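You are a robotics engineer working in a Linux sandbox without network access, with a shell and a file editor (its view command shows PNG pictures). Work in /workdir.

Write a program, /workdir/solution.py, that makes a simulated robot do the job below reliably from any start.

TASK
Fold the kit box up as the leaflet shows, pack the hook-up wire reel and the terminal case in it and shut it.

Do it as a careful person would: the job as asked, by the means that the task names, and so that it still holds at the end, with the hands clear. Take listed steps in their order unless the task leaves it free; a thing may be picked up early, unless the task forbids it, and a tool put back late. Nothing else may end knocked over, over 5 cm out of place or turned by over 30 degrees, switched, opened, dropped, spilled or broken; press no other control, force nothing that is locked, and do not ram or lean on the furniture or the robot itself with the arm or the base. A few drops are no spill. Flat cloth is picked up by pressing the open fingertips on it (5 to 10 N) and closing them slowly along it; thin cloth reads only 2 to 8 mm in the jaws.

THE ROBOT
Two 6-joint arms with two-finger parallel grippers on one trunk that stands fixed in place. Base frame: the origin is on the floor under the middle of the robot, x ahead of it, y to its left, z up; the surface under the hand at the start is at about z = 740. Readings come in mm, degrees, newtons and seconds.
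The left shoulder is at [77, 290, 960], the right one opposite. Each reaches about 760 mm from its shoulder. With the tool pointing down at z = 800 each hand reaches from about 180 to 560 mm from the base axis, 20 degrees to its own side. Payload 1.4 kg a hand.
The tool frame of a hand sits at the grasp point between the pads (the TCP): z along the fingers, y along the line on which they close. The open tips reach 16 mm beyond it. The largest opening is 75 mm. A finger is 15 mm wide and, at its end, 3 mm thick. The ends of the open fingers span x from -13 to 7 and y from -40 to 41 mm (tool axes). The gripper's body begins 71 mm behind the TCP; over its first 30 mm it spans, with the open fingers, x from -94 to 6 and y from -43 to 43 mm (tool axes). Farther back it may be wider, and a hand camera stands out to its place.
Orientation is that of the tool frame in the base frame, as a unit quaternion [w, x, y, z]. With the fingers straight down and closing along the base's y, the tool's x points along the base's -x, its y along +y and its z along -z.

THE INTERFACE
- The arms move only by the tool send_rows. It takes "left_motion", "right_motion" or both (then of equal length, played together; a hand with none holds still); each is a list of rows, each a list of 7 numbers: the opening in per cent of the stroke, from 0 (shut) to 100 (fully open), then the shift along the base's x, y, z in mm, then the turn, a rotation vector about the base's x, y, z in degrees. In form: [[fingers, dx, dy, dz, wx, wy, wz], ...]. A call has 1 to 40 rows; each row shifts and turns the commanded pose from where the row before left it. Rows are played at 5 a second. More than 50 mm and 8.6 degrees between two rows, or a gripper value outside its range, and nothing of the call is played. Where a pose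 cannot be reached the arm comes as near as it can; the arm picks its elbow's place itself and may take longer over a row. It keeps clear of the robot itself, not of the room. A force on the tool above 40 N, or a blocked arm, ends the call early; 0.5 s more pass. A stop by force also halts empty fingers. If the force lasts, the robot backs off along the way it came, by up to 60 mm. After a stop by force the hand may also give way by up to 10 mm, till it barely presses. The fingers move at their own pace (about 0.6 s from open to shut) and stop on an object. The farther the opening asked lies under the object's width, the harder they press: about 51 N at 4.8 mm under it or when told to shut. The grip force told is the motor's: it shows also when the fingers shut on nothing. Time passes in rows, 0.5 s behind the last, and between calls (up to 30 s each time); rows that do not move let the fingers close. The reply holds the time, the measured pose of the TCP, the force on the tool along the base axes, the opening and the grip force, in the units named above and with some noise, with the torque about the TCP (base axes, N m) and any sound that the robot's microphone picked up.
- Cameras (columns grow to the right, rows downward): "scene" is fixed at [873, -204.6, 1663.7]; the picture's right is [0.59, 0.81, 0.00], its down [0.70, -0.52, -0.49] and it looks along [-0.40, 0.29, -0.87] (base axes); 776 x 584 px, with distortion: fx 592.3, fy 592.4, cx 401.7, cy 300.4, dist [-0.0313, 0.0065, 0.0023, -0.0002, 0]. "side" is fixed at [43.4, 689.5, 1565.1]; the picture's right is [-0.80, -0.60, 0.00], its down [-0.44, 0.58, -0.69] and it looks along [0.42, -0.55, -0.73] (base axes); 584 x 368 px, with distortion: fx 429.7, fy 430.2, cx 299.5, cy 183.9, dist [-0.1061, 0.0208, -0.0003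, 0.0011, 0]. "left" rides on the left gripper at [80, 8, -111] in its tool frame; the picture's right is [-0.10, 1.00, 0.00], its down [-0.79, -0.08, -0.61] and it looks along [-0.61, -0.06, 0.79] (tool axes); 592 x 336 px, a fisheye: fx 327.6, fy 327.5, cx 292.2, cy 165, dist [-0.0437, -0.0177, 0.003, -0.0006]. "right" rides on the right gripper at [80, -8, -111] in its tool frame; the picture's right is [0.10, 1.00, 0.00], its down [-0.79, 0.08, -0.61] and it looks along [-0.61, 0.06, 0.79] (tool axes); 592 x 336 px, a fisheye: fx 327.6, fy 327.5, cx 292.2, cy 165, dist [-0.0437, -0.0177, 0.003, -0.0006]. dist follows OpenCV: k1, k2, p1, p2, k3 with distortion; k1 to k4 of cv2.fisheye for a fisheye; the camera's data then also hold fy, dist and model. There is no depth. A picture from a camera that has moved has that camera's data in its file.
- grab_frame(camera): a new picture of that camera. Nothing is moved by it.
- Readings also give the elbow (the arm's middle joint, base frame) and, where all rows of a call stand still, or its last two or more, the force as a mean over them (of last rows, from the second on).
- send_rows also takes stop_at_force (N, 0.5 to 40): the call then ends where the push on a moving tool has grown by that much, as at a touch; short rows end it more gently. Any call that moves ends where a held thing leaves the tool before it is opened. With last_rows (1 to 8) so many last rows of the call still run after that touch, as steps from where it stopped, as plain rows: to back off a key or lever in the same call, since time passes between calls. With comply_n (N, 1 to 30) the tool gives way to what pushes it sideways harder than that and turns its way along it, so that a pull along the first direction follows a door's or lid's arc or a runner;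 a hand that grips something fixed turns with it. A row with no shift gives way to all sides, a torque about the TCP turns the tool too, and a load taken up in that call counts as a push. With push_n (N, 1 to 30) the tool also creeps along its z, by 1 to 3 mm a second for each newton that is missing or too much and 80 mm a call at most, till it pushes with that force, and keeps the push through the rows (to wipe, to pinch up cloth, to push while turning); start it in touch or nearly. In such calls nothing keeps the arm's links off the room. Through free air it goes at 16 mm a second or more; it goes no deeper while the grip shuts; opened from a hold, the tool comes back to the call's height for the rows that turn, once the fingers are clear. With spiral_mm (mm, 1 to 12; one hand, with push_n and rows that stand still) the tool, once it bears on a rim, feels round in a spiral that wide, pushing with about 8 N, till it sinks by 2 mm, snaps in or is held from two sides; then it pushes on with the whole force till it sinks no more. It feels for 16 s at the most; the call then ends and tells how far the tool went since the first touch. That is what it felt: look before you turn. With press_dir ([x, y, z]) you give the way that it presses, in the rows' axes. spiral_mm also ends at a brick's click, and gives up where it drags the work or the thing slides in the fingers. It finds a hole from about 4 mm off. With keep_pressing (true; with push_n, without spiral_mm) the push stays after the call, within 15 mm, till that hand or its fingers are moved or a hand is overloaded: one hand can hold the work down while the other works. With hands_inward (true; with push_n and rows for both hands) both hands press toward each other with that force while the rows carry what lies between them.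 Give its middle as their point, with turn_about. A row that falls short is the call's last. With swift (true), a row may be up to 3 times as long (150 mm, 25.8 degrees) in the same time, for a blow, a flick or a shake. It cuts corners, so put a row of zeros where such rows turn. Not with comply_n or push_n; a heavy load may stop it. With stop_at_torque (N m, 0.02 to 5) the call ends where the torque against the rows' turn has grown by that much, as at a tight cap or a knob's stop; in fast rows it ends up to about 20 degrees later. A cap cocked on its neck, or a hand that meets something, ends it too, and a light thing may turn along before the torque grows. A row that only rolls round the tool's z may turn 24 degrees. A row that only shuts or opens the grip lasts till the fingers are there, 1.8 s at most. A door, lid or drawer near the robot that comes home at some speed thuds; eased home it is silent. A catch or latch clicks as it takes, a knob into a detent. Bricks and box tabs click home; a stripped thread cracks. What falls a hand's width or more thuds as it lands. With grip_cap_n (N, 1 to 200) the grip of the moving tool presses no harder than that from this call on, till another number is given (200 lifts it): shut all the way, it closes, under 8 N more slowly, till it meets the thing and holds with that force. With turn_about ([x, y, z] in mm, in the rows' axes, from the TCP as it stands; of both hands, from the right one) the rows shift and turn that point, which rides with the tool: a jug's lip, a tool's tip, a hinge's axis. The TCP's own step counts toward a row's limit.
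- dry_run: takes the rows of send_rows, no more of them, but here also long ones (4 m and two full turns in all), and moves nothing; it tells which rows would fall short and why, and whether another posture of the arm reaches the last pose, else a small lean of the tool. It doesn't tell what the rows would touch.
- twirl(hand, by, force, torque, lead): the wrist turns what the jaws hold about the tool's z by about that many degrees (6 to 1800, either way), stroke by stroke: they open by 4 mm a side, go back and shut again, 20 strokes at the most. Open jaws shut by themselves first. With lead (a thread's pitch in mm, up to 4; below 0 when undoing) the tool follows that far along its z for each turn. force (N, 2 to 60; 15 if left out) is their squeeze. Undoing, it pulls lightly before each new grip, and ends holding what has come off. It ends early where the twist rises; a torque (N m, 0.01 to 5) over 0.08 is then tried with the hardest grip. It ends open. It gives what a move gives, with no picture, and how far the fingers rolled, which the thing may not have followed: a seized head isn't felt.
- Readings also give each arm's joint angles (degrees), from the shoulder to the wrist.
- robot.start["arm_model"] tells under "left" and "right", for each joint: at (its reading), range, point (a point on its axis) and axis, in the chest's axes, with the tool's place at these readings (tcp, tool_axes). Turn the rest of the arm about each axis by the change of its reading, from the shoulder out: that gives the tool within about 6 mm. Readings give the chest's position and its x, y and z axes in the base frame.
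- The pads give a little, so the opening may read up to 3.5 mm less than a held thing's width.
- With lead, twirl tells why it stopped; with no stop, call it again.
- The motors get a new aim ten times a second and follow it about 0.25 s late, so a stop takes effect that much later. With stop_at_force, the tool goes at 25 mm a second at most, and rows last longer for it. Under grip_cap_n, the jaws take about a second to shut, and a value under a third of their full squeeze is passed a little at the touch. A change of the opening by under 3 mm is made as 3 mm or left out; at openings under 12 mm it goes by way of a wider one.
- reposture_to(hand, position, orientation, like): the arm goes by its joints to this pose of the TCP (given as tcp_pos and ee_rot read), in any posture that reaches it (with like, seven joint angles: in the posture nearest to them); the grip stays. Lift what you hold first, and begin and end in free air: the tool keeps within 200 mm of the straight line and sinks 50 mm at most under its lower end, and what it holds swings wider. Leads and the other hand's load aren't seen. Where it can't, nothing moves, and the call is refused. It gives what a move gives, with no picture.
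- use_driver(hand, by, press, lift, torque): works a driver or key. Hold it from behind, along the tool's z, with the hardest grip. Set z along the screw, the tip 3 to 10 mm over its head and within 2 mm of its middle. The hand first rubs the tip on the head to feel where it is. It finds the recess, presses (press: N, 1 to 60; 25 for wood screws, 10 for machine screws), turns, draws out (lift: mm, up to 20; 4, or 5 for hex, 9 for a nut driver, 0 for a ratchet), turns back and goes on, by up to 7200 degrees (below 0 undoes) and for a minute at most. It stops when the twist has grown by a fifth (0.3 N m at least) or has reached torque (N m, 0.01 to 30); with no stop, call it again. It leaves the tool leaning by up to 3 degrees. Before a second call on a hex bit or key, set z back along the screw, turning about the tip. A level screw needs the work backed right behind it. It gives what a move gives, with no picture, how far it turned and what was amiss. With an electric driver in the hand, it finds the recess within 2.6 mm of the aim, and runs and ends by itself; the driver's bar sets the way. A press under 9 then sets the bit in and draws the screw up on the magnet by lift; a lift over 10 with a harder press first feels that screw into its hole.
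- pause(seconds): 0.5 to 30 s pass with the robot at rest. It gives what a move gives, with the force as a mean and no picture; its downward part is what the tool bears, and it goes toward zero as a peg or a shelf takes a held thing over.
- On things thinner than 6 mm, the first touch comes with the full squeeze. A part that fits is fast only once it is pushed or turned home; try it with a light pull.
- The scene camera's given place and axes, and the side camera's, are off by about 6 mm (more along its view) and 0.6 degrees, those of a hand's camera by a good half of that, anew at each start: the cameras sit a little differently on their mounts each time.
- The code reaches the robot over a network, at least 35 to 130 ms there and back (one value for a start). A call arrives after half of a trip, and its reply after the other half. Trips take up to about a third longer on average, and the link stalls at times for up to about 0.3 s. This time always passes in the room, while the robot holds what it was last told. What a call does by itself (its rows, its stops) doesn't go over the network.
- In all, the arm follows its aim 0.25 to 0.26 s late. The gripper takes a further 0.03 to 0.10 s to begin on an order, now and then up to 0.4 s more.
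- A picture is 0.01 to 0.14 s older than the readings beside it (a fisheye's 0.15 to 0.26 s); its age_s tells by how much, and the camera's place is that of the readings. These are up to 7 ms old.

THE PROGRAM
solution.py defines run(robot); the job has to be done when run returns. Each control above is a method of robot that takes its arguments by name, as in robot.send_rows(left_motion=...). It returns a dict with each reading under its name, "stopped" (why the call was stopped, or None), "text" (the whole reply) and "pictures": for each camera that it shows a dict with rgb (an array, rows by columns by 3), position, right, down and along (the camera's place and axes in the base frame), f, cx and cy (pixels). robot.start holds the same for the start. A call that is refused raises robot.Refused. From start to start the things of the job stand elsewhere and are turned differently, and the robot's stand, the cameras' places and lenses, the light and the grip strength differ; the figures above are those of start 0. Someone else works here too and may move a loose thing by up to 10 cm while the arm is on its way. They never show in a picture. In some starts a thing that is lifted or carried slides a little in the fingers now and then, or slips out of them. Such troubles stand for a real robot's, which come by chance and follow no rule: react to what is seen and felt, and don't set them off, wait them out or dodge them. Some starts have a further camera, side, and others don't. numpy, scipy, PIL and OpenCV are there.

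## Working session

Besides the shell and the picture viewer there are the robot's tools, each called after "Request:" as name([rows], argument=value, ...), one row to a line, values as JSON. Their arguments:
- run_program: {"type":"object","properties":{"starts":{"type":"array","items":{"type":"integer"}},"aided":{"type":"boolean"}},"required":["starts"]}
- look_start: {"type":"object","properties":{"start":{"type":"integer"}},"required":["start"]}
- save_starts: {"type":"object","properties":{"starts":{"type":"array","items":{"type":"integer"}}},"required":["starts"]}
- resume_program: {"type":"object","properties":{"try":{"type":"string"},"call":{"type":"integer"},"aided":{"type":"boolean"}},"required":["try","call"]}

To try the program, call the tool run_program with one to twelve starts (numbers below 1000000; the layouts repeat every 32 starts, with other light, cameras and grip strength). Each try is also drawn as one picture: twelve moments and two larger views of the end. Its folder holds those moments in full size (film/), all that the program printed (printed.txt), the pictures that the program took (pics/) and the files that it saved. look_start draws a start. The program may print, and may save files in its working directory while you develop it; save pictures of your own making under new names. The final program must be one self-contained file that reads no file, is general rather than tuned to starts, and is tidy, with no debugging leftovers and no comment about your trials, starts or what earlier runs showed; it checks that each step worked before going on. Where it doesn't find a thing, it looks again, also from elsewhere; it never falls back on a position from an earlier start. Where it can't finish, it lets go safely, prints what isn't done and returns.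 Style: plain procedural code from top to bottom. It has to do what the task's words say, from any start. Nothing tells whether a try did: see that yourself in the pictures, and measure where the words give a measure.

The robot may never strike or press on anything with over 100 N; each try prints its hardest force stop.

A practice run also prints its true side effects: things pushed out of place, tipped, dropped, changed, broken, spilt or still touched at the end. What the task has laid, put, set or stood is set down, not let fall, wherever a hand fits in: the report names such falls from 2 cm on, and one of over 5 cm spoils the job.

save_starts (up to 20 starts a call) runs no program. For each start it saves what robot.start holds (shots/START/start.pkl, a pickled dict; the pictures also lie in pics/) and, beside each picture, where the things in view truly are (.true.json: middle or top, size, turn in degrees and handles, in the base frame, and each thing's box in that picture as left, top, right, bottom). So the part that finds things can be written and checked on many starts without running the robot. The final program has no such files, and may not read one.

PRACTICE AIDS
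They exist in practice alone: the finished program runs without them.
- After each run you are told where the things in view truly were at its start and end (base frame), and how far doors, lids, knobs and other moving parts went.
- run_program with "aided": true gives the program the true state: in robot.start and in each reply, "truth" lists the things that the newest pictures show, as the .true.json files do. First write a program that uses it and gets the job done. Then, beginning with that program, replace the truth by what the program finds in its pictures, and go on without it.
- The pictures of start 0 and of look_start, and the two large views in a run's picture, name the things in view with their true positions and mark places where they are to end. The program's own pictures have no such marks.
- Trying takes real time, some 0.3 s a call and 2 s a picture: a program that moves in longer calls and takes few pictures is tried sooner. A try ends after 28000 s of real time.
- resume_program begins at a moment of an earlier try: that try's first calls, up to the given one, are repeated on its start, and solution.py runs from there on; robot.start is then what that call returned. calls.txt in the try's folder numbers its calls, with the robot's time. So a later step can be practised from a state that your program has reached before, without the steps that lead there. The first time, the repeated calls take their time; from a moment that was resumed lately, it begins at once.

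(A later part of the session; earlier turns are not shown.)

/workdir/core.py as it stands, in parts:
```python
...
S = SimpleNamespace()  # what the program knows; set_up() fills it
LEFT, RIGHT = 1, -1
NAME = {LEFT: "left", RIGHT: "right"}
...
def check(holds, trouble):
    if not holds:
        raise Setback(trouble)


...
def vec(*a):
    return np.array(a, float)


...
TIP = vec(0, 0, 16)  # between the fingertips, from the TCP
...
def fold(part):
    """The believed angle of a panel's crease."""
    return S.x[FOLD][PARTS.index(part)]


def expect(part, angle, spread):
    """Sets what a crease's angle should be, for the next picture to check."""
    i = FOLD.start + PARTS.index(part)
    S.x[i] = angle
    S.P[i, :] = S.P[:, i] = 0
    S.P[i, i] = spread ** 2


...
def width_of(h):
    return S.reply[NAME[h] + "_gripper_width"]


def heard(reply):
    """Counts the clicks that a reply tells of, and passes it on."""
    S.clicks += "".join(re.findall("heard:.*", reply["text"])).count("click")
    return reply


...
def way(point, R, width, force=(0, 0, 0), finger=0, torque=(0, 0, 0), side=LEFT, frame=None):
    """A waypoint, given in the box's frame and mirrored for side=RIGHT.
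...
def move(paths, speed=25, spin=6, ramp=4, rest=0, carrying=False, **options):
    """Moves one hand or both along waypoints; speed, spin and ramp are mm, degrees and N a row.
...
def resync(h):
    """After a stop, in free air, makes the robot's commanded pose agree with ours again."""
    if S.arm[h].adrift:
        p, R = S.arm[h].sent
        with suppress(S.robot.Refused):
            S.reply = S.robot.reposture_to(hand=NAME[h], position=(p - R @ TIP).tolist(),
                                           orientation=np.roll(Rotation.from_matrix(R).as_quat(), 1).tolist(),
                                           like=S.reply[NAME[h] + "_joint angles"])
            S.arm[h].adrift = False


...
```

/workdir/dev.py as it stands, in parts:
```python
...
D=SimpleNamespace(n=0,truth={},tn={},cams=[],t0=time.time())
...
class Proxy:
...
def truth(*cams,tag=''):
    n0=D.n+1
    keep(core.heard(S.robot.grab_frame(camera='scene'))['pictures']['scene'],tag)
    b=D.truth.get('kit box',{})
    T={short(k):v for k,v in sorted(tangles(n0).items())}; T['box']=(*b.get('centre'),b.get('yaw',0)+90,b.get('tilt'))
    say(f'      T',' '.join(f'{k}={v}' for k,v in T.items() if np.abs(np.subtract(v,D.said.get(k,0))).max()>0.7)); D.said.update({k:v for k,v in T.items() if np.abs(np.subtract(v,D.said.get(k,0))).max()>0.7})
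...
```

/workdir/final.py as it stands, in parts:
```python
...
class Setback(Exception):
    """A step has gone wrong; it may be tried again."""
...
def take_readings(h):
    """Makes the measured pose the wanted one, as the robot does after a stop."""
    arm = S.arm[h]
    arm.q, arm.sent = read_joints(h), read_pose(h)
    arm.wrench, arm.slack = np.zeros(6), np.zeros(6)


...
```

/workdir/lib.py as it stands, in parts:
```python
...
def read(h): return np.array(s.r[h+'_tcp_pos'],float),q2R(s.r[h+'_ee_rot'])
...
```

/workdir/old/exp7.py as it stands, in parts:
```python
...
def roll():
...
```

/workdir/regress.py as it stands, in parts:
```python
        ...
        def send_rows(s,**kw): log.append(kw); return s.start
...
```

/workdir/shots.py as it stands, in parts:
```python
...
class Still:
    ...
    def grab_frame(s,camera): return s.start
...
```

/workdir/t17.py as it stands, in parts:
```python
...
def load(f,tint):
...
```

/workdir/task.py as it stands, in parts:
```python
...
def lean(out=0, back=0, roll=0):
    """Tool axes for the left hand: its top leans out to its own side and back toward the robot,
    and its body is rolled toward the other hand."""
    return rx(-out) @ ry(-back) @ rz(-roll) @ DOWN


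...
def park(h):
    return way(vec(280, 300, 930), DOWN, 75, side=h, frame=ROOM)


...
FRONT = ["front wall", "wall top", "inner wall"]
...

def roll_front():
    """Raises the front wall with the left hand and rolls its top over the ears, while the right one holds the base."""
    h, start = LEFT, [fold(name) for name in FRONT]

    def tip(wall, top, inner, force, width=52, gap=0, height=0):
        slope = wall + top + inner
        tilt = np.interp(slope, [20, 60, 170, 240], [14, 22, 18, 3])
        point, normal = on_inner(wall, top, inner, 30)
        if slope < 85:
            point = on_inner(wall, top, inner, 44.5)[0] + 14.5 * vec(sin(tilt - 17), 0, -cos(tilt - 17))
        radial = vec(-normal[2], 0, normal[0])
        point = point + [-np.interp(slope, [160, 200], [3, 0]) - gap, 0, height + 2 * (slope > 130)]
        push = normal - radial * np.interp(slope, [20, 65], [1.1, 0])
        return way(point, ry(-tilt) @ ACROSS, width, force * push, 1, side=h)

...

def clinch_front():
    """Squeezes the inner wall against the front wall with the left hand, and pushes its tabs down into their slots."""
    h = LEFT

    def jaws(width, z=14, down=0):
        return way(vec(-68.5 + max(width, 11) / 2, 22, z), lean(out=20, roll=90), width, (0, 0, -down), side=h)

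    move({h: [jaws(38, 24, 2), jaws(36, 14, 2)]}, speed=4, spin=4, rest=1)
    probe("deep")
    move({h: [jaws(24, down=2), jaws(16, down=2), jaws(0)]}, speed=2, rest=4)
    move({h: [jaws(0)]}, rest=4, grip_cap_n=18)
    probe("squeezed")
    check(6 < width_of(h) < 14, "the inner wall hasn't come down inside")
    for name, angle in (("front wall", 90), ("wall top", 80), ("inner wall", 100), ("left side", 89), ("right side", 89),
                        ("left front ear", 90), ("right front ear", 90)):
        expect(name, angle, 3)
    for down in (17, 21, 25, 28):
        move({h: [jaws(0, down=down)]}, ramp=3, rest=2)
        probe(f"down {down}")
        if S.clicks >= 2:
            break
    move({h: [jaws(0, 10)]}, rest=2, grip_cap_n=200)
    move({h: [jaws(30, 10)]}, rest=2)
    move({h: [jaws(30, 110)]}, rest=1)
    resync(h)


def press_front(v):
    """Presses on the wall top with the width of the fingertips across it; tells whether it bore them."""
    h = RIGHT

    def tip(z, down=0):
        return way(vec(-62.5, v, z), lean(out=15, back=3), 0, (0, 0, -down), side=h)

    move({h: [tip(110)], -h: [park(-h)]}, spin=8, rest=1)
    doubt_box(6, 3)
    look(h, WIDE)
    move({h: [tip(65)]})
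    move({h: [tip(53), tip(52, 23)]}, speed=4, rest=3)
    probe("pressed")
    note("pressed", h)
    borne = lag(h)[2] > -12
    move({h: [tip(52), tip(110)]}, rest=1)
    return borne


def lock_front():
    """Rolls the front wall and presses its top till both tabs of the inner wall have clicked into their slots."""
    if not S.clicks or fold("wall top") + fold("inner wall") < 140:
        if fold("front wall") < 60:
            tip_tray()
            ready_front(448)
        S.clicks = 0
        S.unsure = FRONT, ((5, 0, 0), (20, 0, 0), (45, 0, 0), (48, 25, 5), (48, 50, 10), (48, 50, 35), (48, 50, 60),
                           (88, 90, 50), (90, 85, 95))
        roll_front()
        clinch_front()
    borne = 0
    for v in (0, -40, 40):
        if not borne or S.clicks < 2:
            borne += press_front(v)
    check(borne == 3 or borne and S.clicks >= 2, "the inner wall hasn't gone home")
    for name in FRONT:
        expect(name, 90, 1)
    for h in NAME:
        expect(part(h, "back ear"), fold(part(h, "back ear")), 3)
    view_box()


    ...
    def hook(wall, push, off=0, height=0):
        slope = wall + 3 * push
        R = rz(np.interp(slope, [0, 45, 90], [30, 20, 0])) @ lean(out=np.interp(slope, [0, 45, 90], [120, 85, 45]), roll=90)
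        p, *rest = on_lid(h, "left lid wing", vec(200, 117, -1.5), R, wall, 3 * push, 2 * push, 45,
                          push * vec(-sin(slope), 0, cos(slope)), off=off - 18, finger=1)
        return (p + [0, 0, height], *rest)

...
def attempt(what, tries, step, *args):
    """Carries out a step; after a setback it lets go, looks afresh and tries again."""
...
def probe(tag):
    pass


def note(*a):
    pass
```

Request:
resume_program(try="077_start1013", call=222, aided=true)

```text
start 1013: the program ran to its end; ended at 458 s after 7 calls; force stops 0; side effects: kb front is still touched; kb inner is still touched; picture: runs/080_start1013/film.png
truly, at the start (base frame, mm): kit box middle [377.0, -117.0, 741.0], turned -56.0 degrees; hook-up wire reel middle [311.0, -328.0, 749.0], turned -87.0 degrees; kit box inside top [379.0, -116.0, 743.0], turned -56.0 degrees; terminal case middle [310.0, 181.0, 749.0], turned -100.0 degrees; kit box left side middle [318.0, -29.0, 741.0], turned to -0.0 degrees (shut 90.0, open 0.0); kit box right front ear middle [359.0, -256.0, 741.0], turned to -0.0 degrees (shut 90.0, open 0.0); kit box left front ear middle [242.0, -81.0, 741.0], turned to -0.0 degrees (shut 90.0, open 0.0); kit box left back ear middle [394.0, 21.0, 741.0], turned to 0.0 degrees (shut 90.0, open 0.0); kit box inner wall middle [256.0, -198.0, 741.0], turned to 0.0 degrees (shut 90.0, open 0.0); kit box wall top middle [279.0, -183.0, 741.0], turned to -0.0 degrees (shut 90.0, open 0.0); kit box front wall middle [302.0, -167.0, 741.0], turned to -0.0 degrees (shut 90.0, open 0.0); kit box right side middle [436.0, -205.0, 741.0], turned to -0.0 degrees (shut 90.0, open 0.0); kit box left lid wing middle [473.0, 61.0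, 741.0], turned to 0.0 degrees (shut 90.0, open 0.0); kit box back wall middle [453.0, -67.0, 741.0], turned to -0.0 degrees (shut 90.0, open 0.0); kit box right back ear middle [511.0, -155.0, 741.0], turned to 0.0 degrees (shut 90.0, open 0.0); kit box lid middle [524.0, -19.0, 741.0], turned to -0.0 degrees (shut 90.0, open 0.0)
truly, at the end (base frame, mm): kit box middle [453.0, -64.0, 743.0], turned -91.0 degrees; hook-up wire reel middle [311.0, -328.0, 749.0], turned -87.0 degrees; kit box inside top [455.0, -64.0, 744.0], turned -91.0 degrees; terminal case middle [293.0, 235.0, 749.0], turned -69.0 degrees; kit box left front ear middle [390.0, -10.0, 766.0], turned to 89.6 degrees (shut 90.0, open 0.0); kit box inner wall middle [393.0, -63.0, 768.0], turned to 107.9 degrees (shut 90.0, open 0.0); kit box front wall middle [386.0, -63.0, 766.0], turned to 89.9 degrees (shut 90.0, open 0.0); kit box wall top middle [389.0, -63.0, 791.0], turned to 72.3 degrees (shut 90.0, open 0.0); kit box left side middle [454.0, 19.0, 767.0], turned to 88.4 degrees (shut 90.0, open 0.0); kit box right front ear middle [389.0, -115.0, 766.0], turned to 89.6 degrees (shut 90.0, open 0.0); kit box left back ear middle [518.0, -9.0, 768.0], turned to 87.2 degrees (shut 90.0, open 0.0); kit box right side middle [452.0, -146.0, 767.0], turned to 88.4 degrees (shut 90.0, open 0.0); kit box right back ear middle [516.0, -120.0, 768.0], turned to 88.0 degrees (shut 90.0, open 0.0); kit box back wall middle [544.0, -65.0, 744.0], turned to -0.6 degrees (shut 90.0, open 0.0); kit box lid middle [630.0, -66.0, 744.0], turned to -0.3 degrees (shut 90.0, open 0.0); kit box left lid wing middle [634.0, 29.0, 744.0], turned to 0.2 degrees (shut 90.0, open 0.0)
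truly, parts that move: kit box left side turns from 90 (shut) to 0 (open) degrees: -0 at the start, -0 to 142.7 on the way, 88.4 at the end; kit box right front ear turns from 90 (shut) to 0 (open) degrees: -0 at the start, -14.1 to 151.8 on the way, 89.6 at the end; kit box left front ear turns from 90 (shut) to 0 (open) degrees: -0 at the start, -18 to 148.9 on the way, 89.6 at the end; kit box left back ear turns from 90 (shut) to 0 (open) degrees: 0 at the start, -17.9 to 149.6 on the way, 87.2 at the end; kit box inner wall turns from 90 (shut) to 0 (open) degrees: 0 at the start, 0 to 110 on the way, 107.9 at the end; kit box wall top turns from 90 (shut) to 0 (open) degrees: -0 at the start, -0 to 97.4 on the way, 72.3 at the end; kit box front wall turns from 90 (shut) to 0 (open) degrees: -0 at the start, -0 to 91.4 on the way, 89.9 at the end; kit box right side turns from 90 (shut) to 0 (open) degrees: -0 at the start, -0 to 141.3 on the way, 88.4 at the end
[384.2, -14.0, 759.5] [0.08, 0.689, 0.707, -0.133] [0.1, -0.5, 28.0] 8.6 35.8 {'inner wall': 108.6, 'front wall': 89.9, 'wall top': 71.5, 'back wall': -0.6} []
[389.6, -21.5, 768.2] [0.098, 0.689, 0.704, -0.139] [-0.1, -0.9, 3.7] 8.6 35.9 {'inner wall': 107.9, 'front wall': 89.9, 'wall top': 72.3, 'back wall': -0.6} ['stops so far: 1', 'stopped in row 4 (left hand): the arm was blocked; the commanded pose is now the measured one']
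[390.3, -21.2, 768.2] [0.098, 0.689, 0.705, -0.139] [-0.3, -1.0, 5.8] 8.6 35.7 {'inner wall': 107.9, 'front wall': 89.9, 'wall top': 72.3, 'back wall': -0.6} ['stops so far: 1']
[390.0, -21.4, 767.9] [0.098, 0.689, 0.704, -0.139] [-0.2, 1.1, 7.2] 8.6 36.2 {'inner wall': 107.9, 'front wall': 89.9, 'wall top': 72.3, 'back wall': -0.6} ['stops so far: 1']
```

```bash
cd /workdir && cat > solution.py <<'E'
def run(robot):
    def show(tag,r):
        print(tag,r['time'],r['left_tcp_pos'],r['left_contact_force'],r['left_gripper_width'],r['left_gripper_force'],[l for l in r['text'].split('\n') if not l.startswith(('time','left','right','chest'))])
    show('start',robot.start)
    Z=[[0]*7]
    show('cap',robot.send_rows(left_motion=Z*5,grip_cap_n=18))
    show('rest',robot.send_rows(left_motion=Z*3))
    show('down',robot.send_rows(left_motion=[[0,0,0,-2,0,0,0]]*3+Z*2))
    show('cap',robot.send_rows(left_motion=Z*5,grip_cap_n=18))
    show('cap17',robot.send_rows(left_motion=Z*5,grip_cap_n=17))
    show('cap12',robot.send_rows(left_motion=Z*5,grip_cap_n=12))
    show('cap200',robot.send_rows(left_motion=Z*5,grip_cap_n=200))
    for w in (5,6,7,8): show(f'w{w}',robot.send_rows(left_motion=[[w/.75]+[0]*6]*5))
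E
```

```text
(no output)
```

Request:
resume_program(try="077_start1013", call=217, aided=true)

```text
start 1013: the program ran to its end; ended at 463 s after 11 calls; force stops 0; side effects: kb front is still touched; kb inner is still touched; picture: runs/081_start1013/film.png
truly, at the start (base frame, mm): kit box middle [377.0, -117.0, 741.0], turned -56.0 degrees; hook-up wire reel middle [311.0, -328.0, 749.0], turned -87.0 degrees; kit box inside top [379.0, -116.0, 743.0], turned -56.0 degrees; terminal case middle [310.0, 181.0, 749.0], turned -100.0 degrees; kit box left side middle [318.0, -29.0, 741.0], turned to -0.0 degrees (shut 90.0, open 0.0); kit box right front ear middle [359.0, -256.0, 741.0], turned to -0.0 degrees (shut 90.0, open 0.0); kit box left front ear middle [242.0, -81.0, 741.0], turned to -0.0 degrees (shut 90.0, open 0.0); kit box left back ear middle [394.0, 21.0, 741.0], turned to 0.0 degrees (shut 90.0, open 0.0); kit box inner wall middle [256.0, -198.0, 741.0], turned to 0.0 degrees (shut 90.0, open 0.0); kit box wall top middle [279.0, -183.0, 741.0], turned to -0.0 degrees (shut 90.0, open 0.0); kit box front wall middle [302.0, -167.0, 741.0], turned to -0.0 degrees (shut 90.0, open 0.0); kit box right side middle [436.0, -205.0, 741.0], turned to -0.0 degrees (shut 90.0, open 0.0); kit box left lid wing middle [473.0, 61.0, 741.0], turned to 0.0 degrees (shut 90.0, open 0.0); kit box back wall middle [453.0, -67.0, 741.0], turned to -0.0 degrees (shut 90.0, open 0.0); kit box right back ear middle [511.0, -155.0, 741.0], turned to 0.0 degrees (shut 90.0, open 0.0); kit box lid middle [524.0, -19.0, 741.0], turned to -0.0 degrees (shut 90.0, open 0.0)
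truly, at the end (base frame, mm): kit box middle [453.0, -64.0, 742.0], turned -91.0 degrees; hook-up wire reel middle [311.0, -328.0, 749.0], turned -87.0 degrees; kit box inside top [454.0, -64.0, 744.0], turned -91.0 degrees; terminal case middle [293.0, 235.0, 749.0], turned -69.0 degrees; kit box left front ear middle [390.0, -10.0, 766.0], turned to 89.6 degrees (shut 90.0, open 0.0); kit box inner wall middle [392.0, -63.0, 768.0], turned to 110.0 degrees (shut 90.0, open 0.0); kit box front wall middle [386.0, -63.0, 766.0], turned to 90.0 degrees (shut 90.0, open 0.0); kit box wall top middle [389.0, -63.0, 791.0], turned to 70.1 degrees (shut 90.0, open 0.0); kit box left side middle [454.0, 18.0, 766.0], turned to 88.3 degrees (shut 90.0, open 0.0); kit box right front ear middle [388.0, -116.0, 766.0], turned to 89.6 degrees (shut 90.0, open 0.0); kit box left back ear middle [518.0, -10.0, 768.0], turned to 87.2 degrees (shut 90.0, open 0.0); kit box right side middle [451.0, -146.0, 767.0], turned to 88.3 degrees (shut 90.0, open 0.0); kit box right back ear middle [515.0, -120.0, 768.0], turned to 88.0 degrees (shut 90.0, open 0.0); kit box back wall middle [543.0, -66.0, 743.0], turned to -0.6 degrees (shut 90.0, open 0.0); kit box lid middle [629.0, -67.0, 743.0], turned to -0.3 degrees (shut 90.0, open 0.0); kit box left lid wing middle [633.0, 28.0, 743.0], turned to 0.2 degrees (shut 90.0, open 0.0)
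truly, parts that move: kit box left side turns from 90 (shut) to 0 (open) degrees: -0 at the start, -0 to 142.7 on the way, 88.3 at the end; kit box right front ear turns from 90 (shut) to 0 (open) degrees: -0 at the start, -14.1 to 151.8 on the way, 89.6 at the end; kit box left front ear turns from 90 (shut) to 0 (open) degrees: -0 at the start, -18 to 148.9 on the way, 89.6 at the end; kit box left back ear turns from 90 (shut) to 0 (open) degrees: 0 at the start, -17.9 to 149.6 on the way, 87.2 at the end; kit box inner wall turns from 90 (shut) to 0 (open) degrees: 0 at the start, 0 to 110 on the way, 110 at the end; kit box wall top turns from 90 (shut) to 0 (open) degrees: -0 at the start, -0 to 97.4 on the way, 70.1 at the end; kit box front wall turns from 90 (shut) to 0 (open) degrees: -0 at the start, -0 to 91.4 on the way, 90 at the end; kit box right side turns from 90 (shut) to 0 (open) degrees: -0 at the start, -0 to 141.3 on the way, 88.3 at the end
start 446.1 [389.6, -22.6, 769.4] [-0.1, -0.1, -1.0] 8.6 35.7 []
cap 447.7 [389.5, -22.6, 769.4] [1.4, -0.1, 0.0] 8.6 34.9 []
rest 448.9 [389.4, -22.6, 769.4] [1.0, -0.1, -0.1] 8.6 36.1 []
down 450.4 [389.2, -22.6, 769.2] [2.1, -1.4, 3.0] 8.6 35.8 []
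cap 452.0 [389.2, -22.6, 769.2] [1.5, -0.6, 2.1] 8.6 35.8 []
cap17 453.6 [389.1, -22.6, 769.2] [2.5, -1.2, 2.3] 8.6 35.6 []
cap12 455.1 [389.0, -22.4, 769.1] [1.9, -1.1, 0.4] 8.6 36.2 []
cap200 456.7 [388.9, -22.4, 769.1] [1.7, -1.7, 1.4] 8.6 35.5 []
w5 458.3 [388.9, -22.4, 769.1] [1.2, -1.7, 1.3] 8.6 35.6 []
w6 459.8 [388.8, -22.4, 769.0] [1.6, -1.2, 1.0] 8.6 35.8 []
w7 461.4 [388.7, -22.4, 769.0] [1.7, -1.1, 2.1] 8.6 36.0 []
w8 463.0 [388.7, -22.4, 769.0] [0.9, -1.3, 1.8] 8.6 35.8 []
```

```bash
cd /workdir && cat > solution.py <<'E'
def run(robot):
    def show(tag,r):
        print(tag,r['time'],r['left_tcp_pos'],r['left_contact_force'],r['left_gripper_width'],r['left_gripper_force'],'R',r['right_gripper_force'],[l for l in r['text'].split('\n') if not l.startswith(('time','left','right','chest'))])
    show('start',robot.start)
    Z=[[0]*7]
    for d in (0.001,0.01,0.1,1):
        show(f'cap {d}',robot.send_rows(left_motion=[[0,0,0,-d,0,0,0]]+Z*4,grip_cap_n=18))
    show('open 12',robot.send_rows(left_motion=[[16]+[0]*6]*3))
    show('shut',robot.send_rows(left_motion=Z*6))
    print({t['name'][8:]:t.get('now') for t in robot.grab_frame(camera='scene')['truth'] if 'wall' in t['name']})
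    show('cap200',robot.send_rows(left_motion=Z*5,grip_cap_n=200))
    show('cap18',robot.send_rows(left_motion=Z*5,grip_cap_n=18))
    show('cap200',robot.send_rows(left_motion=[[0,0,0,1,0,0,0]]+Z*4,grip_cap_n=200))
    show('cap18',robot.send_rows(left_motion=[[0,0,0,-1,0,0,0]]+Z*4,grip_cap_n=18))
E
```

```text
(no output)
```

Request:
resume_program(try="077_start1013", call=217, aided=true)

```text
start 1013: the program ran to its end; ended at 462 s after 11 calls; force stops 0; side effects: kb front is still touched; kb inner is still touched; picture: runs/082_start1013/film.png
truly, at the start (base frame, mm): kit box middle [377.0, -117.0, 741.0], turned -56.0 degrees; hook-up wire reel middle [311.0, -328.0, 749.0], turned -87.0 degrees; kit box inside top [379.0, -116.0, 743.0], turned -56.0 degrees; terminal case middle [310.0, 181.0, 749.0], turned -100.0 degrees; kit box left side middle [318.0, -29.0, 741.0], turned to -0.0 degrees (shut 90.0, open 0.0); kit box right front ear middle [359.0, -256.0, 741.0], turned to -0.0 degrees (shut 90.0, open 0.0); kit box left front ear middle [242.0, -81.0, 741.0], turned to -0.0 degrees (shut 90.0, open 0.0); kit box left back ear middle [394.0, 21.0, 741.0], turned to 0.0 degrees (shut 90.0, open 0.0); kit box inner wall middle [256.0, -198.0, 741.0], turned to 0.0 degrees (shut 90.0, open 0.0); kit box wall top middle [279.0, -183.0, 741.0], turned to -0.0 degrees (shut 90.0, open 0.0); kit box front wall middle [302.0, -167.0, 741.0], turned to -0.0 degrees (shut 90.0, open 0.0); kit box right side middle [436.0, -205.0, 741.0], turned to -0.0 degrees (shut 90.0, open 0.0); kit box left lid wing middle [473.0, 61.0, 741.0], turned to 0.0 degrees (shut 90.0, open 0.0); kit box back wall middle [453.0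, -67.0, 741.0], turned to -0.0 degrees (shut 90.0, open 0.0); kit box right back ear middle [511.0, -155.0, 741.0], turned to 0.0 degrees (shut 90.0, open 0.0); kit box lid middle [524.0, -19.0, 741.0], turned to -0.0 degrees (shut 90.0, open 0.0)
truly, at the end (base frame, mm): kit box middle [452.0, -64.0, 742.0], turned -91.0 degrees; hook-up wire reel middle [311.0, -328.0, 749.0], turned -87.0 degrees; kit box inside top [454.0, -64.0, 744.0], turned -91.0 degrees; terminal case middle [293.0, 235.0, 749.0], turned -69.0 degrees; kit box inner wall middle [392.0, -63.0, 768.0], turned to 109.8 degrees (shut 90.0, open 0.0); kit box front wall middle [385.0, -62.0, 766.0], turned to 90.0 degrees (shut 90.0, open 0.0); kit box wall top middle [388.0, -63.0, 791.0], turned to 70.2 degrees (shut 90.0, open 0.0); kit box left side middle [453.0, 18.0, 766.0], turned to 88.3 degrees (shut 90.0, open 0.0); kit box left back ear middle [517.0, -10.0, 767.0], turned to 87.2 degrees (shut 90.0, open 0.0); kit box right side middle [450.0, -146.0, 766.0], turned to 88.3 degrees (shut 90.0, open 0.0); kit box right back ear middle [515.0, -120.0, 767.0], turned to 87.9 degrees (shut 90.0, open 0.0); kit box back wall middle [543.0, -66.0, 742.0], turned to -0.5 degrees (shut 90.0, open 0.0); kit box lid middle [628.0, -67.0, 742.0], turned to -0.0 degrees (shut 90.0, open 0.0); kit box left lid wing middle [633.0, 28.0, 742.0], turned to 0.2 degrees (shut 90.0, open 0.0); kit box right lid wing middle [629.0, -162.0, 742.0], turned to 0.0 degrees (shut 90.0, open 0.0); kit box lid flap middle [709.0, -69.0, 742.0], turned to -0.0 degrees (shut 90.0, open 0.0)
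truly, parts that move: kit box left side turns from 90 (shut) to 0 (open) degrees: -0 at the start, -0 to 88.3 on the way, 88.3 at the end; kit box right front ear turns from 90 (shut) to 0 (open) degrees: -0 at the start, -0 to -0 on the way, -0 at the end; kit box left front ear turns from 90 (shut) to 0 (open) degrees: -0 at the start, -0 to -0 on the way, -0 at the end; kit box left back ear turns from 90 (shut) to 0 (open) degrees: 0 at the start, 0 to 87.2 on the way, 87.2 at the end; kit box inner wall turns from 90 (shut) to 0 (open) degrees: 0 at the start, 0 to 110 on the way, 109.8 at the end; kit box wall top turns from 90 (shut) to 0 (open) degrees: -0 at the start, -0 to 70.8 on the way, 70.2 at the end; kit box front wall turns from 90 (shut) to 0 (open) degrees: -0 at the start, -0 to 90 on the way, 90 at the end; kit box right side turns from 90 (shut) to 0 (open) degrees: -0 at the start, -0 to 88.3 on the way, 88.3 at the end
start 446.1 [389.6, -22.6, 769.4] [-0.1, -0.1, -1.0] 8.6 35.7 R 0.0 []
cap 0.001 447.7 [389.5, -22.6, 769.4] [1.4, -0.1, 0.0] 8.6 34.9 R 0.1 []
cap 0.01 449.3 [389.4, -22.6, 769.4] [1.0, -0.1, -0.1] 8.6 36.1 R 0.1 []
cap 0.1 450.8 [389.3, -22.7, 769.4] [0.1, -0.4, -0.7] 8.6 35.9 R 0.1 []
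cap 1 452.5 [388.9, -22.5, 769.5] [1.8, -0.8, 0.6] 8.6 35.8 R 0.1 []
open 12 453.7 [389.0, -22.4, 769.5] [1.3, -0.7, -0.5] 11.8 0.7 R 0.0 []
shut 455.9 [388.5, -22.3, 769.5] [1.9, -1.2, -1.1] 8.6 28.6 R 0.1 []
{'inner wall': 109.9, 'front wall': 90.0, 'wall top': 70.2, 'back wall': -0.5}
cap200 457.5 [388.3, -22.4, 769.4] [1.4, -0.7, 0.7] 8.6 28.6 R 0.1 []
cap18 459.1 [388.3, -22.3, 769.4] [1.7, -0.4, 0.6] 8.6 28.4 R 0.0 []
cap200 460.6 [388.2, -22.3, 769.4] [1.6, -1.5, 0.4] 8.6 28.0 R 0.1 []
cap18 462.2 [388.1, -22.4, 769.4] [1.9, -1.4, 0.3] 8.6 28.3 R 0.0 []
```

```bash
cd /workdir && cat > solution.py <<'E'
def run(robot):
    def show(tag,r):
        print(tag,r['time'],r['left_gripper_width'],r['left_gripper_force'],[l for l in r['text'].split('\n') if not l.startswith(('time','left','right','chest'))],
          [t.get('now') for n in('wall top','inner wall') for t in robot.grab_frame(camera='scene')['truth'] if n in t['name']])
    W=lambda w,n:[[w/.75]+[0]*6]*n
    for w in (8,7.5,7,6.5,6):
        robot.send_rows(left_motion=W(13,3))
        show(f'w{w}',robot.send_rows(left_motion=W(w,4)))
    for w in (7.5,7):
        show(f'one call w{w}',robot.send_rows(left_motion=W(13,3)+W(w,4)))
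    for cap in (18,12,7):
        robot.send_rows(left_motion=W(16,3))
        show(f'cap{cap}',robot.send_rows(left_motion=W(0,9),grip_cap_n=cap))
    robot.send_rows(left_motion=W(16,3),grip_cap_n=200)
    show(f'full',robot.send_rows(left_motion=W(0,6)))
    show(f'cap18',robot.send_rows(left_motion=W(0,5),grip_cap_n=18))
E
```

```text
(no output)
```

Request:
resume_program(try="077_start1013", call=217, aided=true)

```text
start 1013: the program ran to its end; ended at 485 s after 45 calls; force stops 0; side effects: kb front is still touched; kb inner is still touched; picture: runs/083_start1013/film.png
truly, at the start (base frame, mm): kit box middle [377.0, -117.0, 741.0], turned -56.0 degrees; hook-up wire reel middle [311.0, -328.0, 749.0], turned -87.0 degrees; kit box inside top [379.0, -116.0, 743.0], turned -56.0 degrees; terminal case middle [310.0, 181.0, 749.0], turned -100.0 degrees; kit box left side middle [318.0, -29.0, 741.0], turned to -0.0 degrees (shut 90.0, open 0.0); kit box right front ear middle [359.0, -256.0, 741.0], turned to -0.0 degrees (shut 90.0, open 0.0); kit box left front ear middle [242.0, -81.0, 741.0], turned to -0.0 degrees (shut 90.0, open 0.0); kit box left back ear middle [394.0, 21.0, 741.0], turned to 0.0 degrees (shut 90.0, open 0.0); kit box inner wall middle [256.0, -198.0, 741.0], turned to 0.0 degrees (shut 90.0, open 0.0); kit box wall top middle [279.0, -183.0, 741.0], turned to -0.0 degrees (shut 90.0, open 0.0); kit box front wall middle [302.0, -167.0, 741.0], turned to -0.0 degrees (shut 90.0, open 0.0); kit box right side middle [436.0, -205.0, 741.0], turned to -0.0 degrees (shut 90.0, open 0.0); kit box left lid wing middle [473.0, 61.0, 741.0], turned to 0.0 degrees (shut 90.0, open 0.0); kit box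 back wall middle [453.0, -67.0, 741.0], turned to -0.0 degrees (shut 90.0, open 0.0); kit box right back ear middle [511.0, -155.0, 741.0], turned to 0.0 degrees (shut 90.0, open 0.0); kit box lid middle [524.0, -19.0, 741.0], turned to -0.0 degrees (shut 90.0, open 0.0)
truly, at the end (base frame, mm): kit box middle [450.0, -64.0, 742.0], turned -91.0 degrees; hook-up wire reel middle [311.0, -328.0, 749.0], turned -87.0 degrees; kit box inside top [451.0, -64.0, 743.0], turned -91.0 degrees; terminal case middle [293.0, 235.0, 749.0], turned -69.0 degrees; kit box inner wall middle [389.0, -63.0, 767.0], turned to 101.2 degrees (shut 90.0, open 0.0); kit box front wall middle [383.0, -63.0, 766.0], turned to 89.6 degrees (shut 90.0, open 0.0); kit box wall top middle [386.0, -63.0, 790.0], turned to 79.2 degrees (shut 90.0, open 0.0); kit box left side middle [451.0, 18.0, 766.0], turned to 88.7 degrees (shut 90.0, open 0.0); kit box left back ear middle [515.0, -9.0, 766.0], turned to 87.0 degrees (shut 90.0, open 0.0); kit box right side middle [448.0, -146.0, 766.0], turned to 88.7 degrees (shut 90.0, open 0.0); kit box right back ear middle [513.0, -120.0, 766.0], turned to 87.7 degrees (shut 90.0, open 0.0); kit box back wall middle [540.0, -65.0, 742.0], turned to -0.1 degrees (shut 90.0, open 0.0); kit box lid middle [626.0, -66.0, 742.0], turned to 0.0 degrees (shut 90.0, open 0.0); kit box left lid wing middle [630.0, 29.0, 742.0], turned to 0.2 degrees (shut 90.0, open 0.0); kit box right lid wing middle [627.0, -161.0, 742.0], turned to 0.0 degrees (shut 90.0, open 0.0); kit box lid flap middle [707.0, -67.0, 742.0], turned to 0.0 degrees (shut 90.0, open 0.0)
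truly, parts that move: kit box left side turns from 90 (shut) to 0 (open) degrees: -0 at the start, -0 to 88.7 on the way, 88.7 at the end; kit box right front ear turns from 90 (shut) to 0 (open) degrees: -0 at the start, -0 to -0 on the way, -0 at the end; kit box left front ear turns from 90 (shut) to 0 (open) degrees: -0 at the start, -0 to -0 on the way, -0 at the end; kit box left back ear turns from 90 (shut) to 0 (open) degrees: 0 at the start, 0 to 87.2 on the way, 87 at the end; kit box inner wall turns from 90 (shut) to 0 (open) degrees: 0 at the start, 0 to 110 on the way, 101.2 at the end; kit box wall top turns from 90 (shut) to 0 (open) degrees: -0 at the start, -0 to 79.2 on the way, 79.2 at the end; kit box front wall turns from 90 (shut) to 0 (open) degrees: -0 at the start, -0 to 90 on the way, 89.6 at the end; kit box right side turns from 90 (shut) to 0 (open) degrees: -0 at the start, -0 to 88.7 on the way, 88.7 at the end
w8 449.1 8.9 17.7 [] [71.5, 108.6]
w7.5 452.1 8.9 24.8 [] [71.1, 109.1]
w7 455.4 8.6 30.7 [] [70.6, 109.6]
w6.5 458.6 8.9 26.2 [] [70.7, 109.4]
w6 461.7 8.9 24.4 [] [73.1, 107.1]
one call w7.5 464.1 8.9 31.4 [] [75.4, 104.9]
one call w7 466.8 8.9 30.9 [] [76.3, 104.0]
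cap18 471.1 8.9 23.5 [] [77.5, 102.8]
cap12 475.4 8.9 22.0 [] [78.3, 102.1]
cap7 479.7 9.4 6.9 [] [78.8, 101.6]
full 483.0 8.6 49.8 [] [79.2, 101.2]
cap18 484.7 9.1 21.6 [] [79.2, 101.2]
```

```bash
cd /workdir && cp task.py old/task_077.py && cp core.py old/core_077.py && python3 - <<'E'
s=open('task.py').read()
a=s.index('def clinch_front():'); b=s.index('def press_front(v):')
s=s[:a]+'''def clinch_front():
    """Squeezes the inner wall against the front wall with the left hand, and pushes its tabs down into their slots.

    The grip is eased for the push, so that the inner wall can slide."""
    h = LEFT

    def jaws(width, z=14, down=0):
        return way(vec(-68.5 + max(width, 11) / 2, 22, z), lean(out=20, roll=90), width, (0, 0, -down), side=h)

    move({h: [jaws(38, 24, 2), jaws(36, 14, 2)]}, speed=4, spin=4, rest=1)
    probe("deep")
    move({h: [jaws(24, down=2)]}, speed=2)
    for _ in range(3):
        move({h: [jaws(15, down=2)]}, speed=2, ramp=8, rest=2, grip_cap_n=200)
        move({h: [jaws(0)]}, rest=5)
        note(f"full {S.reply['left_gripper_force']}")
        move({h: [jaws(0)]}, rest=4, grip_cap_n=18)
        probe("squeezed")
        check(6 < width_of(h) < 14, "the inner wall hasn't come down inside")
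        for name, angle in (("front wall", 90), ("wall top", 80), ("inner wall", 100), ("left side", 89), ("right side", 89),
                            ("left front ear", 90), ("right front ear", 90)):
            expect(name, angle, 3)
        for down in (17, 21, 25, 28):
            if S.clicks < 2:
                move({h: [jaws(0, down=down)]}, ramp=3, rest=2)
                probe(f"down {down}")
        move({h: [jaws(0, 10)]}, rest=2, grip_cap_n=200)
        if S.clicks >= 2:
            break
    move({h: [jaws(30, 10)]}, rest=2)
    move({h: [jaws(30, 110)]}, rest=1)
    resync(h)


'''+s[b:]
s=s.replace('''    if not S.clicks or fold("wall top") + fold("inner wall") < 140:
''','''    if sum(fold(name) for name in FRONT) < 225:
''')
s=s.replace('''        roll_front()
        clinch_front()
''','''        roll_front()
    elif S.clicks < 2:
        move({h: [park(h)] for h in NAME}, spin=8)
        move({LEFT: [way(vec(-56, 22, z), lean(out=20, roll=90), 56) for z in (110, 40)]}, speed=15, spin=8)
    if S.clicks < 2:
        clinch_front()
''')
s=s.replace('''check(borne == 3 or borne and S.clicks >= 2, "the inner wall hasn't gone home")''','''check(borne and S.clicks >= 2, "the inner wall's tabs haven't gone home")''')
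open('task.py','w').write(s)
s=open('core.py').read()
s=s.replace('''            S.reply = S.robot.reposture_to(hand=NAME[h], position=(p - R @ TIP).tolist(),
                                           orientation=np.roll(Rotation.from_matrix(R).as_quat(), 1).tolist(),
                                           like=S.reply[NAME[h] + "_joint angles"])''','''            S.reply = heard(S.robot.reposture_to(hand=NAME[h], position=(p - R @ TIP).tolist(),
                                                 orientation=np.roll(Rotation.from_matrix(R).as_quat(), 1).tolist(),
                                                 like=S.reply[NAME[h] + "_joint angles"]))''')
open('core.py','w').write(s)
E
grep -n "def lock_front" -A28 task.py; grep -h "check" runs/079_start1013/out.txt | tail -3
```

```text
637:def lock_front():
638-    """Rolls the front wall and presses its top till both tabs of the inner wall have clicked into their slots."""
639-    if sum(fold(name) for name in FRONT) < 225:
640-        if fold("front wall") < 60:
641-            tip_tray()
642-            ready_front(448)
643-        S.clicks = 0
644-        S.unsure = FRONT, ((5, 0, 0), (20, 0, 0), (45, 0, 0), (48, 25, 5), (48, 50, 10), (48, 50, 35), (48, 50, 60),
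645-                           (88, 90, 50), (90, 85, 95))
646-        roll_front()
647-    elif S.clicks < 2:
648-        move({h: [park(h)] for h in NAME}, spin=8)
649-        move({LEFT: [way(vec(-56, 22, z), lean(out=20, roll=90), 56) for z in (110, 40)]}, speed=15, spin=8)
650-    if S.clicks < 2:
651-        clinch_front()
652-    borne = 0
653-    for v in (0, -40, 40):
654-        if not borne or S.clicks < 2:
655-            borne += press_front(v)
656-    check(borne and S.clicks >= 2, "the inner wall's tabs haven't gone home")
657-    for name in FRONT:
658-        expect(name, 90, 1)
659-    for h in NAME:
660-        expect(part(h, "back ear"), fold(part(h, "back ear")), 3)
661-    view_box()
662-
663-
664-# ---------------------------------------------------------------- the lid
665-
== checkpoint fold_earLf call 200 t=391.2 cpu=39
== checkpoint tip_tray call 211 t=412.0 cpu=40
== checkpoint lock_front call 248 t=469.2 cpu=40
```

```bash
cd /workdir && python3 - <<'E'
s=open('task.py').read()
s=s.replace('''        roll_front()
    elif S.clicks < 2:
        move({h: [park(h)] for h in NAME}, spin=8)
        move({LEFT: [way(vec(-56, 22, z), lean(out=20, roll=90), 56) for z in (110, 40)]}, speed=15, spin=8)
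    if S.clicks < 2:
        clinch_front()
''','''        roll_front()
        clinch_front()
    elif S.clicks < 2:
        move({h: [park(h)] for h in NAME}, spin=8)
        move({LEFT: [way(vec(-56, 22, z), lean(out=20, roll=90), 56) for z in (110, 40)]}, speed=15, spin=8)
        clinch_front()
''')
s=s.replace('''speed=2, ramp=8, rest=2, grip_cap_n=200)
        move({h: [jaws(0)]}, rest=5)''','''speed=2, rest=1)
        move({h: [jaws(0)]}, rest=5)''')
s=s.replace('''        move({h: [jaws(0, 10)]}, rest=2, grip_cap_n=200)
        if S.clicks >= 2:
            break
    move({h: [jaws(30, 10)]}, rest=2)
    move({h: [jaws(30, 110)]}, rest=1)
''','''        move({h: [jaws(0, 10)]}, rest=2, grip_cap_n=200)
        move({h: [jaws(15, 10)]}, rest=2)
        if S.clicks >= 2:
            break
    move({h: [jaws(30, 10)]}, rest=2)
    move({h: [jaws(30, 110)]}, rest=1)
''')
open('task.py','w').write(s)
E
cat > solution.py <<'E'
import sys; sys.path.insert(0,'/workdir')
from dev import *
import task
hook(task)
def run(robot):
    robot=Proxy(robot)
    D.n,st,D.truth,D.tn=pickle.load(open('/workdir/runs/079_start1013/ck_lock_front.pkl','rb')); vars(S).update(st); S.robot=robot; S.reply=robot.start
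    for h in NAME: take_readings(h); S.arm[h].adrift=True; S.arm[h].width=min(75,width_of(h)); resync(h)
    S.clicks=0; first=[1]
    def step():
        if first:
            first.pop(); S.unsure=task.FRONT, ((5, 0, 0), (20, 0, 0), (45, 0, 0), (48, 25, 5), (48, 50, 10), (48, 50, 35), (48, 50, 60),(88, 90, 50), (90, 85, 95))
            raise Setback('no clicks')
        task.lock_front()
    task.attempt('lock',4,step); truth('scene')
E
```

```text
(no output)
```

Request:
resume_program(try="077_start1013", call=240, aided=true)

```text
start 1013: the program ran to its end; ended at 561 s after 54 calls; force stops 0; side effects: none; picture: runs/084_start1013/film.png
truly, at the start (base frame, mm): kit box middle [377.0, -117.0, 741.0], turned -56.0 degrees; hook-up wire reel middle [311.0, -328.0, 749.0], turned -87.0 degrees; kit box inside top [379.0, -116.0, 743.0], turned -56.0 degrees; terminal case middle [310.0, 181.0, 749.0], turned -100.0 degrees; kit box left side middle [318.0, -29.0, 741.0], turned to -0.0 degrees (shut 90.0, open 0.0); kit box right front ear middle [359.0, -256.0, 741.0], turned to -0.0 degrees (shut 90.0, open 0.0); kit box left front ear middle [242.0, -81.0, 741.0], turned to -0.0 degrees (shut 90.0, open 0.0); kit box left back ear middle [394.0, 21.0, 741.0], turned to 0.0 degrees (shut 90.0, open 0.0); kit box inner wall middle [256.0, -198.0, 741.0], turned to 0.0 degrees (shut 90.0, open 0.0); kit box wall top middle [279.0, -183.0, 741.0], turned to -0.0 degrees (shut 90.0, open 0.0); kit box front wall middle [302.0, -167.0, 741.0], turned to -0.0 degrees (shut 90.0, open 0.0); kit box right side middle [436.0, -205.0, 741.0], turned to -0.0 degrees (shut 90.0, open 0.0); kit box left lid wing middle [473.0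, 61.0, 741.0], turned to 0.0 degrees (shut 90.0, open 0.0); kit box back wall middle [453.0, -67.0, 741.0], turned to -0.0 degrees (shut 90.0, open 0.0); kit box right back ear middle [511.0, -155.0, 741.0], turned to 0.0 degrees (shut 90.0, open 0.0); kit box lid middle [524.0, -19.0, 741.0], turned to -0.0 degrees (shut 90.0, open 0.0)
truly, at the end (base frame, mm): kit box middle [453.0, -65.0, 742.0], turned -90.0 degrees; hook-up wire reel middle [311.0, -328.0, 749.0], turned -87.0 degrees; kit box inside top [455.0, -65.0, 743.0], turned -90.0 degrees; terminal case middle [293.0, 235.0, 749.0], turned -69.0 degrees; kit box wall top middle [389.0, -65.0, 790.0], turned to 88.2 degrees (shut 90.0, open 0.0); kit box right side middle [452.0, -147.0, 766.0], turned to 89.1 degrees (shut 90.0, open 0.0); kit box front wall middle [386.0, -65.0, 766.0], turned to 89.4 degrees (shut 90.0, open 0.0); kit box inner wall middle [393.0, -65.0, 766.0], turned to 90.9 degrees (shut 90.0, open 0.0); kit box left side middle [453.0, 17.0, 766.0], turned to 89.1 degrees (shut 90.0, open 0.0); kit box right back ear middle [517.0, -121.0, 766.0], turned to 87.8 degrees (shut 90.0, open 0.0); kit box left back ear middle [518.0, -11.0, 766.0], turned to 87.0 degrees (shut 90.0, open 0.0); kit box back wall middle [544.0, -66.0, 742.0], turned to -0.1 degrees (shut 90.0, open 0.0); kit box right lid wing middle [632.0, -161.0, 742.0], turned to 0.0 degrees (shut 90.0, open 0.0); kit box left lid wing middle [632.0, 29.0, 742.0], turned to 0.2 degrees (shut 90.0, open 0.0); kit box lid middle [629.0, -66.0, 741.0], turned to 0.1 degrees (shut 90.0, open 0.0); kit box lid flap middle [710.0, -66.0, 742.0], turned to 0.0 degrees (shut 90.0, open 0.0)
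truly, parts that move: kit box left side turns from 90 (shut) to 0 (open) degrees: -0 at the start, -0 to 89.1 on the way, 89.1 at the end; kit box right front ear turns from 90 (shut) to 0 (open) degrees: -0 at the start, -0 to -0 on the way, -0 at the end; kit box left front ear turns from 90 (shut) to 0 (open) degrees: -0 at the start, -0 to -0 on the way, -0 at the end; kit box left back ear turns from 90 (shut) to 0 (open) degrees: 0 at the start, 0 to 87.2 on the way, 87 at the end; kit box inner wall turns from 90 (shut) to 0 (open) degrees: 0 at the start, 0 to 110.3 on the way, 90.9 at the end; kit box wall top turns from 90 (shut) to 0 (open) degrees: -0 at the start, -0 to 88.2 on the way, 88.2 at the end; kit box front wall turns from 90 (shut) to 0 (open) degrees: -0 at the start, -0 to 90 on the way, 89.4 at the end; kit box right side turns from 90 (shut) to 0 (open) degrees: -0 at the start, -0 to 89.1 on the way, 89.1 at the end
Setback in trying to lock: no clicks.
```

```bash
cd /workdir && cut -c1-230 runs/084_start1013/out.txt
```

```text
[250] SETBACK no clicks ['step:13']
      T fw=89.7 iw=107.2 lbe=87.2 ls=88.4 rbe=88.0 rs=88.4 wt=70.2 box=(453.0, -63.0, 742.0, -1.0, 0)
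[258]   look l 233/310 off0.00 box [455.3 -63.7  -0.9] err [ 2.3 -0.7  0.1] ls=92~1/88.4 rs=88~1/88.4 lfe=88~3/? rfe=85~1/? lbe=82~1/87.2 rbe=86~1/88.0 fw=90~1/89.7 wt=86~5/70.2 iw=96~5/107.2
[259]   look r 223/285 off0.00 box [454.7 -64.4  -1.1] err [ 1.7 -1.4 -0.1] ls=91~0/88.4 rs=88~1/88.4 lfe=86~1/? rfe=85~1/? lbe=83~1/87.2 rbe=86~1/88.0 fw=91~1/89.7 wt=86~5/70.2 iw=97~5/107.2
[262] deep l: tip[-55.6  26.8   6.8] lag[-5.1  4.8 -7.2] F[0.4 0.3 3.1] w35.3
      T box=(453.0, -63.0, 741.0, -1.0, 0)
[266]   full 28.0
[267] squeezed l: tip[-63.4  24.8   8.5] lag[-0.4  2.8 -5.5] F[ 0.6 -0.7 -0.8] w8.6
      T iw=110.3 box=(453.0, -65.0, 743.0, -1.0, 0)
[269] down 17
      T box=(452.0, -64.0, 742.0, -1.0, 0)
[271] down 21
      T iw=109.1 wt=71.1
[273] down 25
      T iw=107.7 wt=72.5
[275] down 28
      T iw=106.5 wt=73.8
[280]   full 49.9
[281] squeezed l: tip[-64.   24.8   9.3] lag[-1.   2.8 -4.7] F[ 1.2 -0.6  0.1] w8.9
      T iw=105.3 wt=75.0 box=(453.0, -66.0, 742.0, 0.0, 0)
[283] down 17
      T box=(452.0, -65.0, 742.0, 0.0, 0)
[285] down 21
      T iw=103.3 wt=77.0
[287] !! ['heard: click, click']
[287] down 25
      T iw=100.5 wt=80.0
[294]   look r 144/272 off0.00 box [454.9 -64.4  -0.4] err [ 1.9  0.6 -0.4] ls=89~1/88.8 rs=88~0/88.8 lfe=90~1/? rfe=89~1/? lbe=83~1/87.0 rbe=86~1/87.8 fw=89~1/89.5 wt=80~3/79.4 iw=100~3/99.6
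[296] pressed
      T iw=91.0 wt=88.2 box=(453.0, -65.0, 742.0, 0.0, 0)
[297]   pressed r: tip[-65.9  -2.6  47. ] lag[-3.4 -2.6 -5. ] F[ 0.  -0.5 26.7] w0.0
[300]   look l 221/287 off0.00 box [454.1 -65.2  -0.6] err [ 1.1 -0.2 -0.6] lfe=90~1/? rfe=89~1/? lbe=84~1/87.0 rbe=85~1/87.8 fw=90~1/89.4 wt=90~1/88.2 iw=90~1/90.9
[301]   look r 224/262 off0.00 box [454.1 -65.9  -0.6] err [ 1.1 -0.9 -0.6] lfe=89~1/? rfe=88~1/? lbe=84~1/87.0 rbe=86~1/87.8 fw=91~1/89.4 wt=90~1/88.2 iw=90~1/90.9
      T 
```

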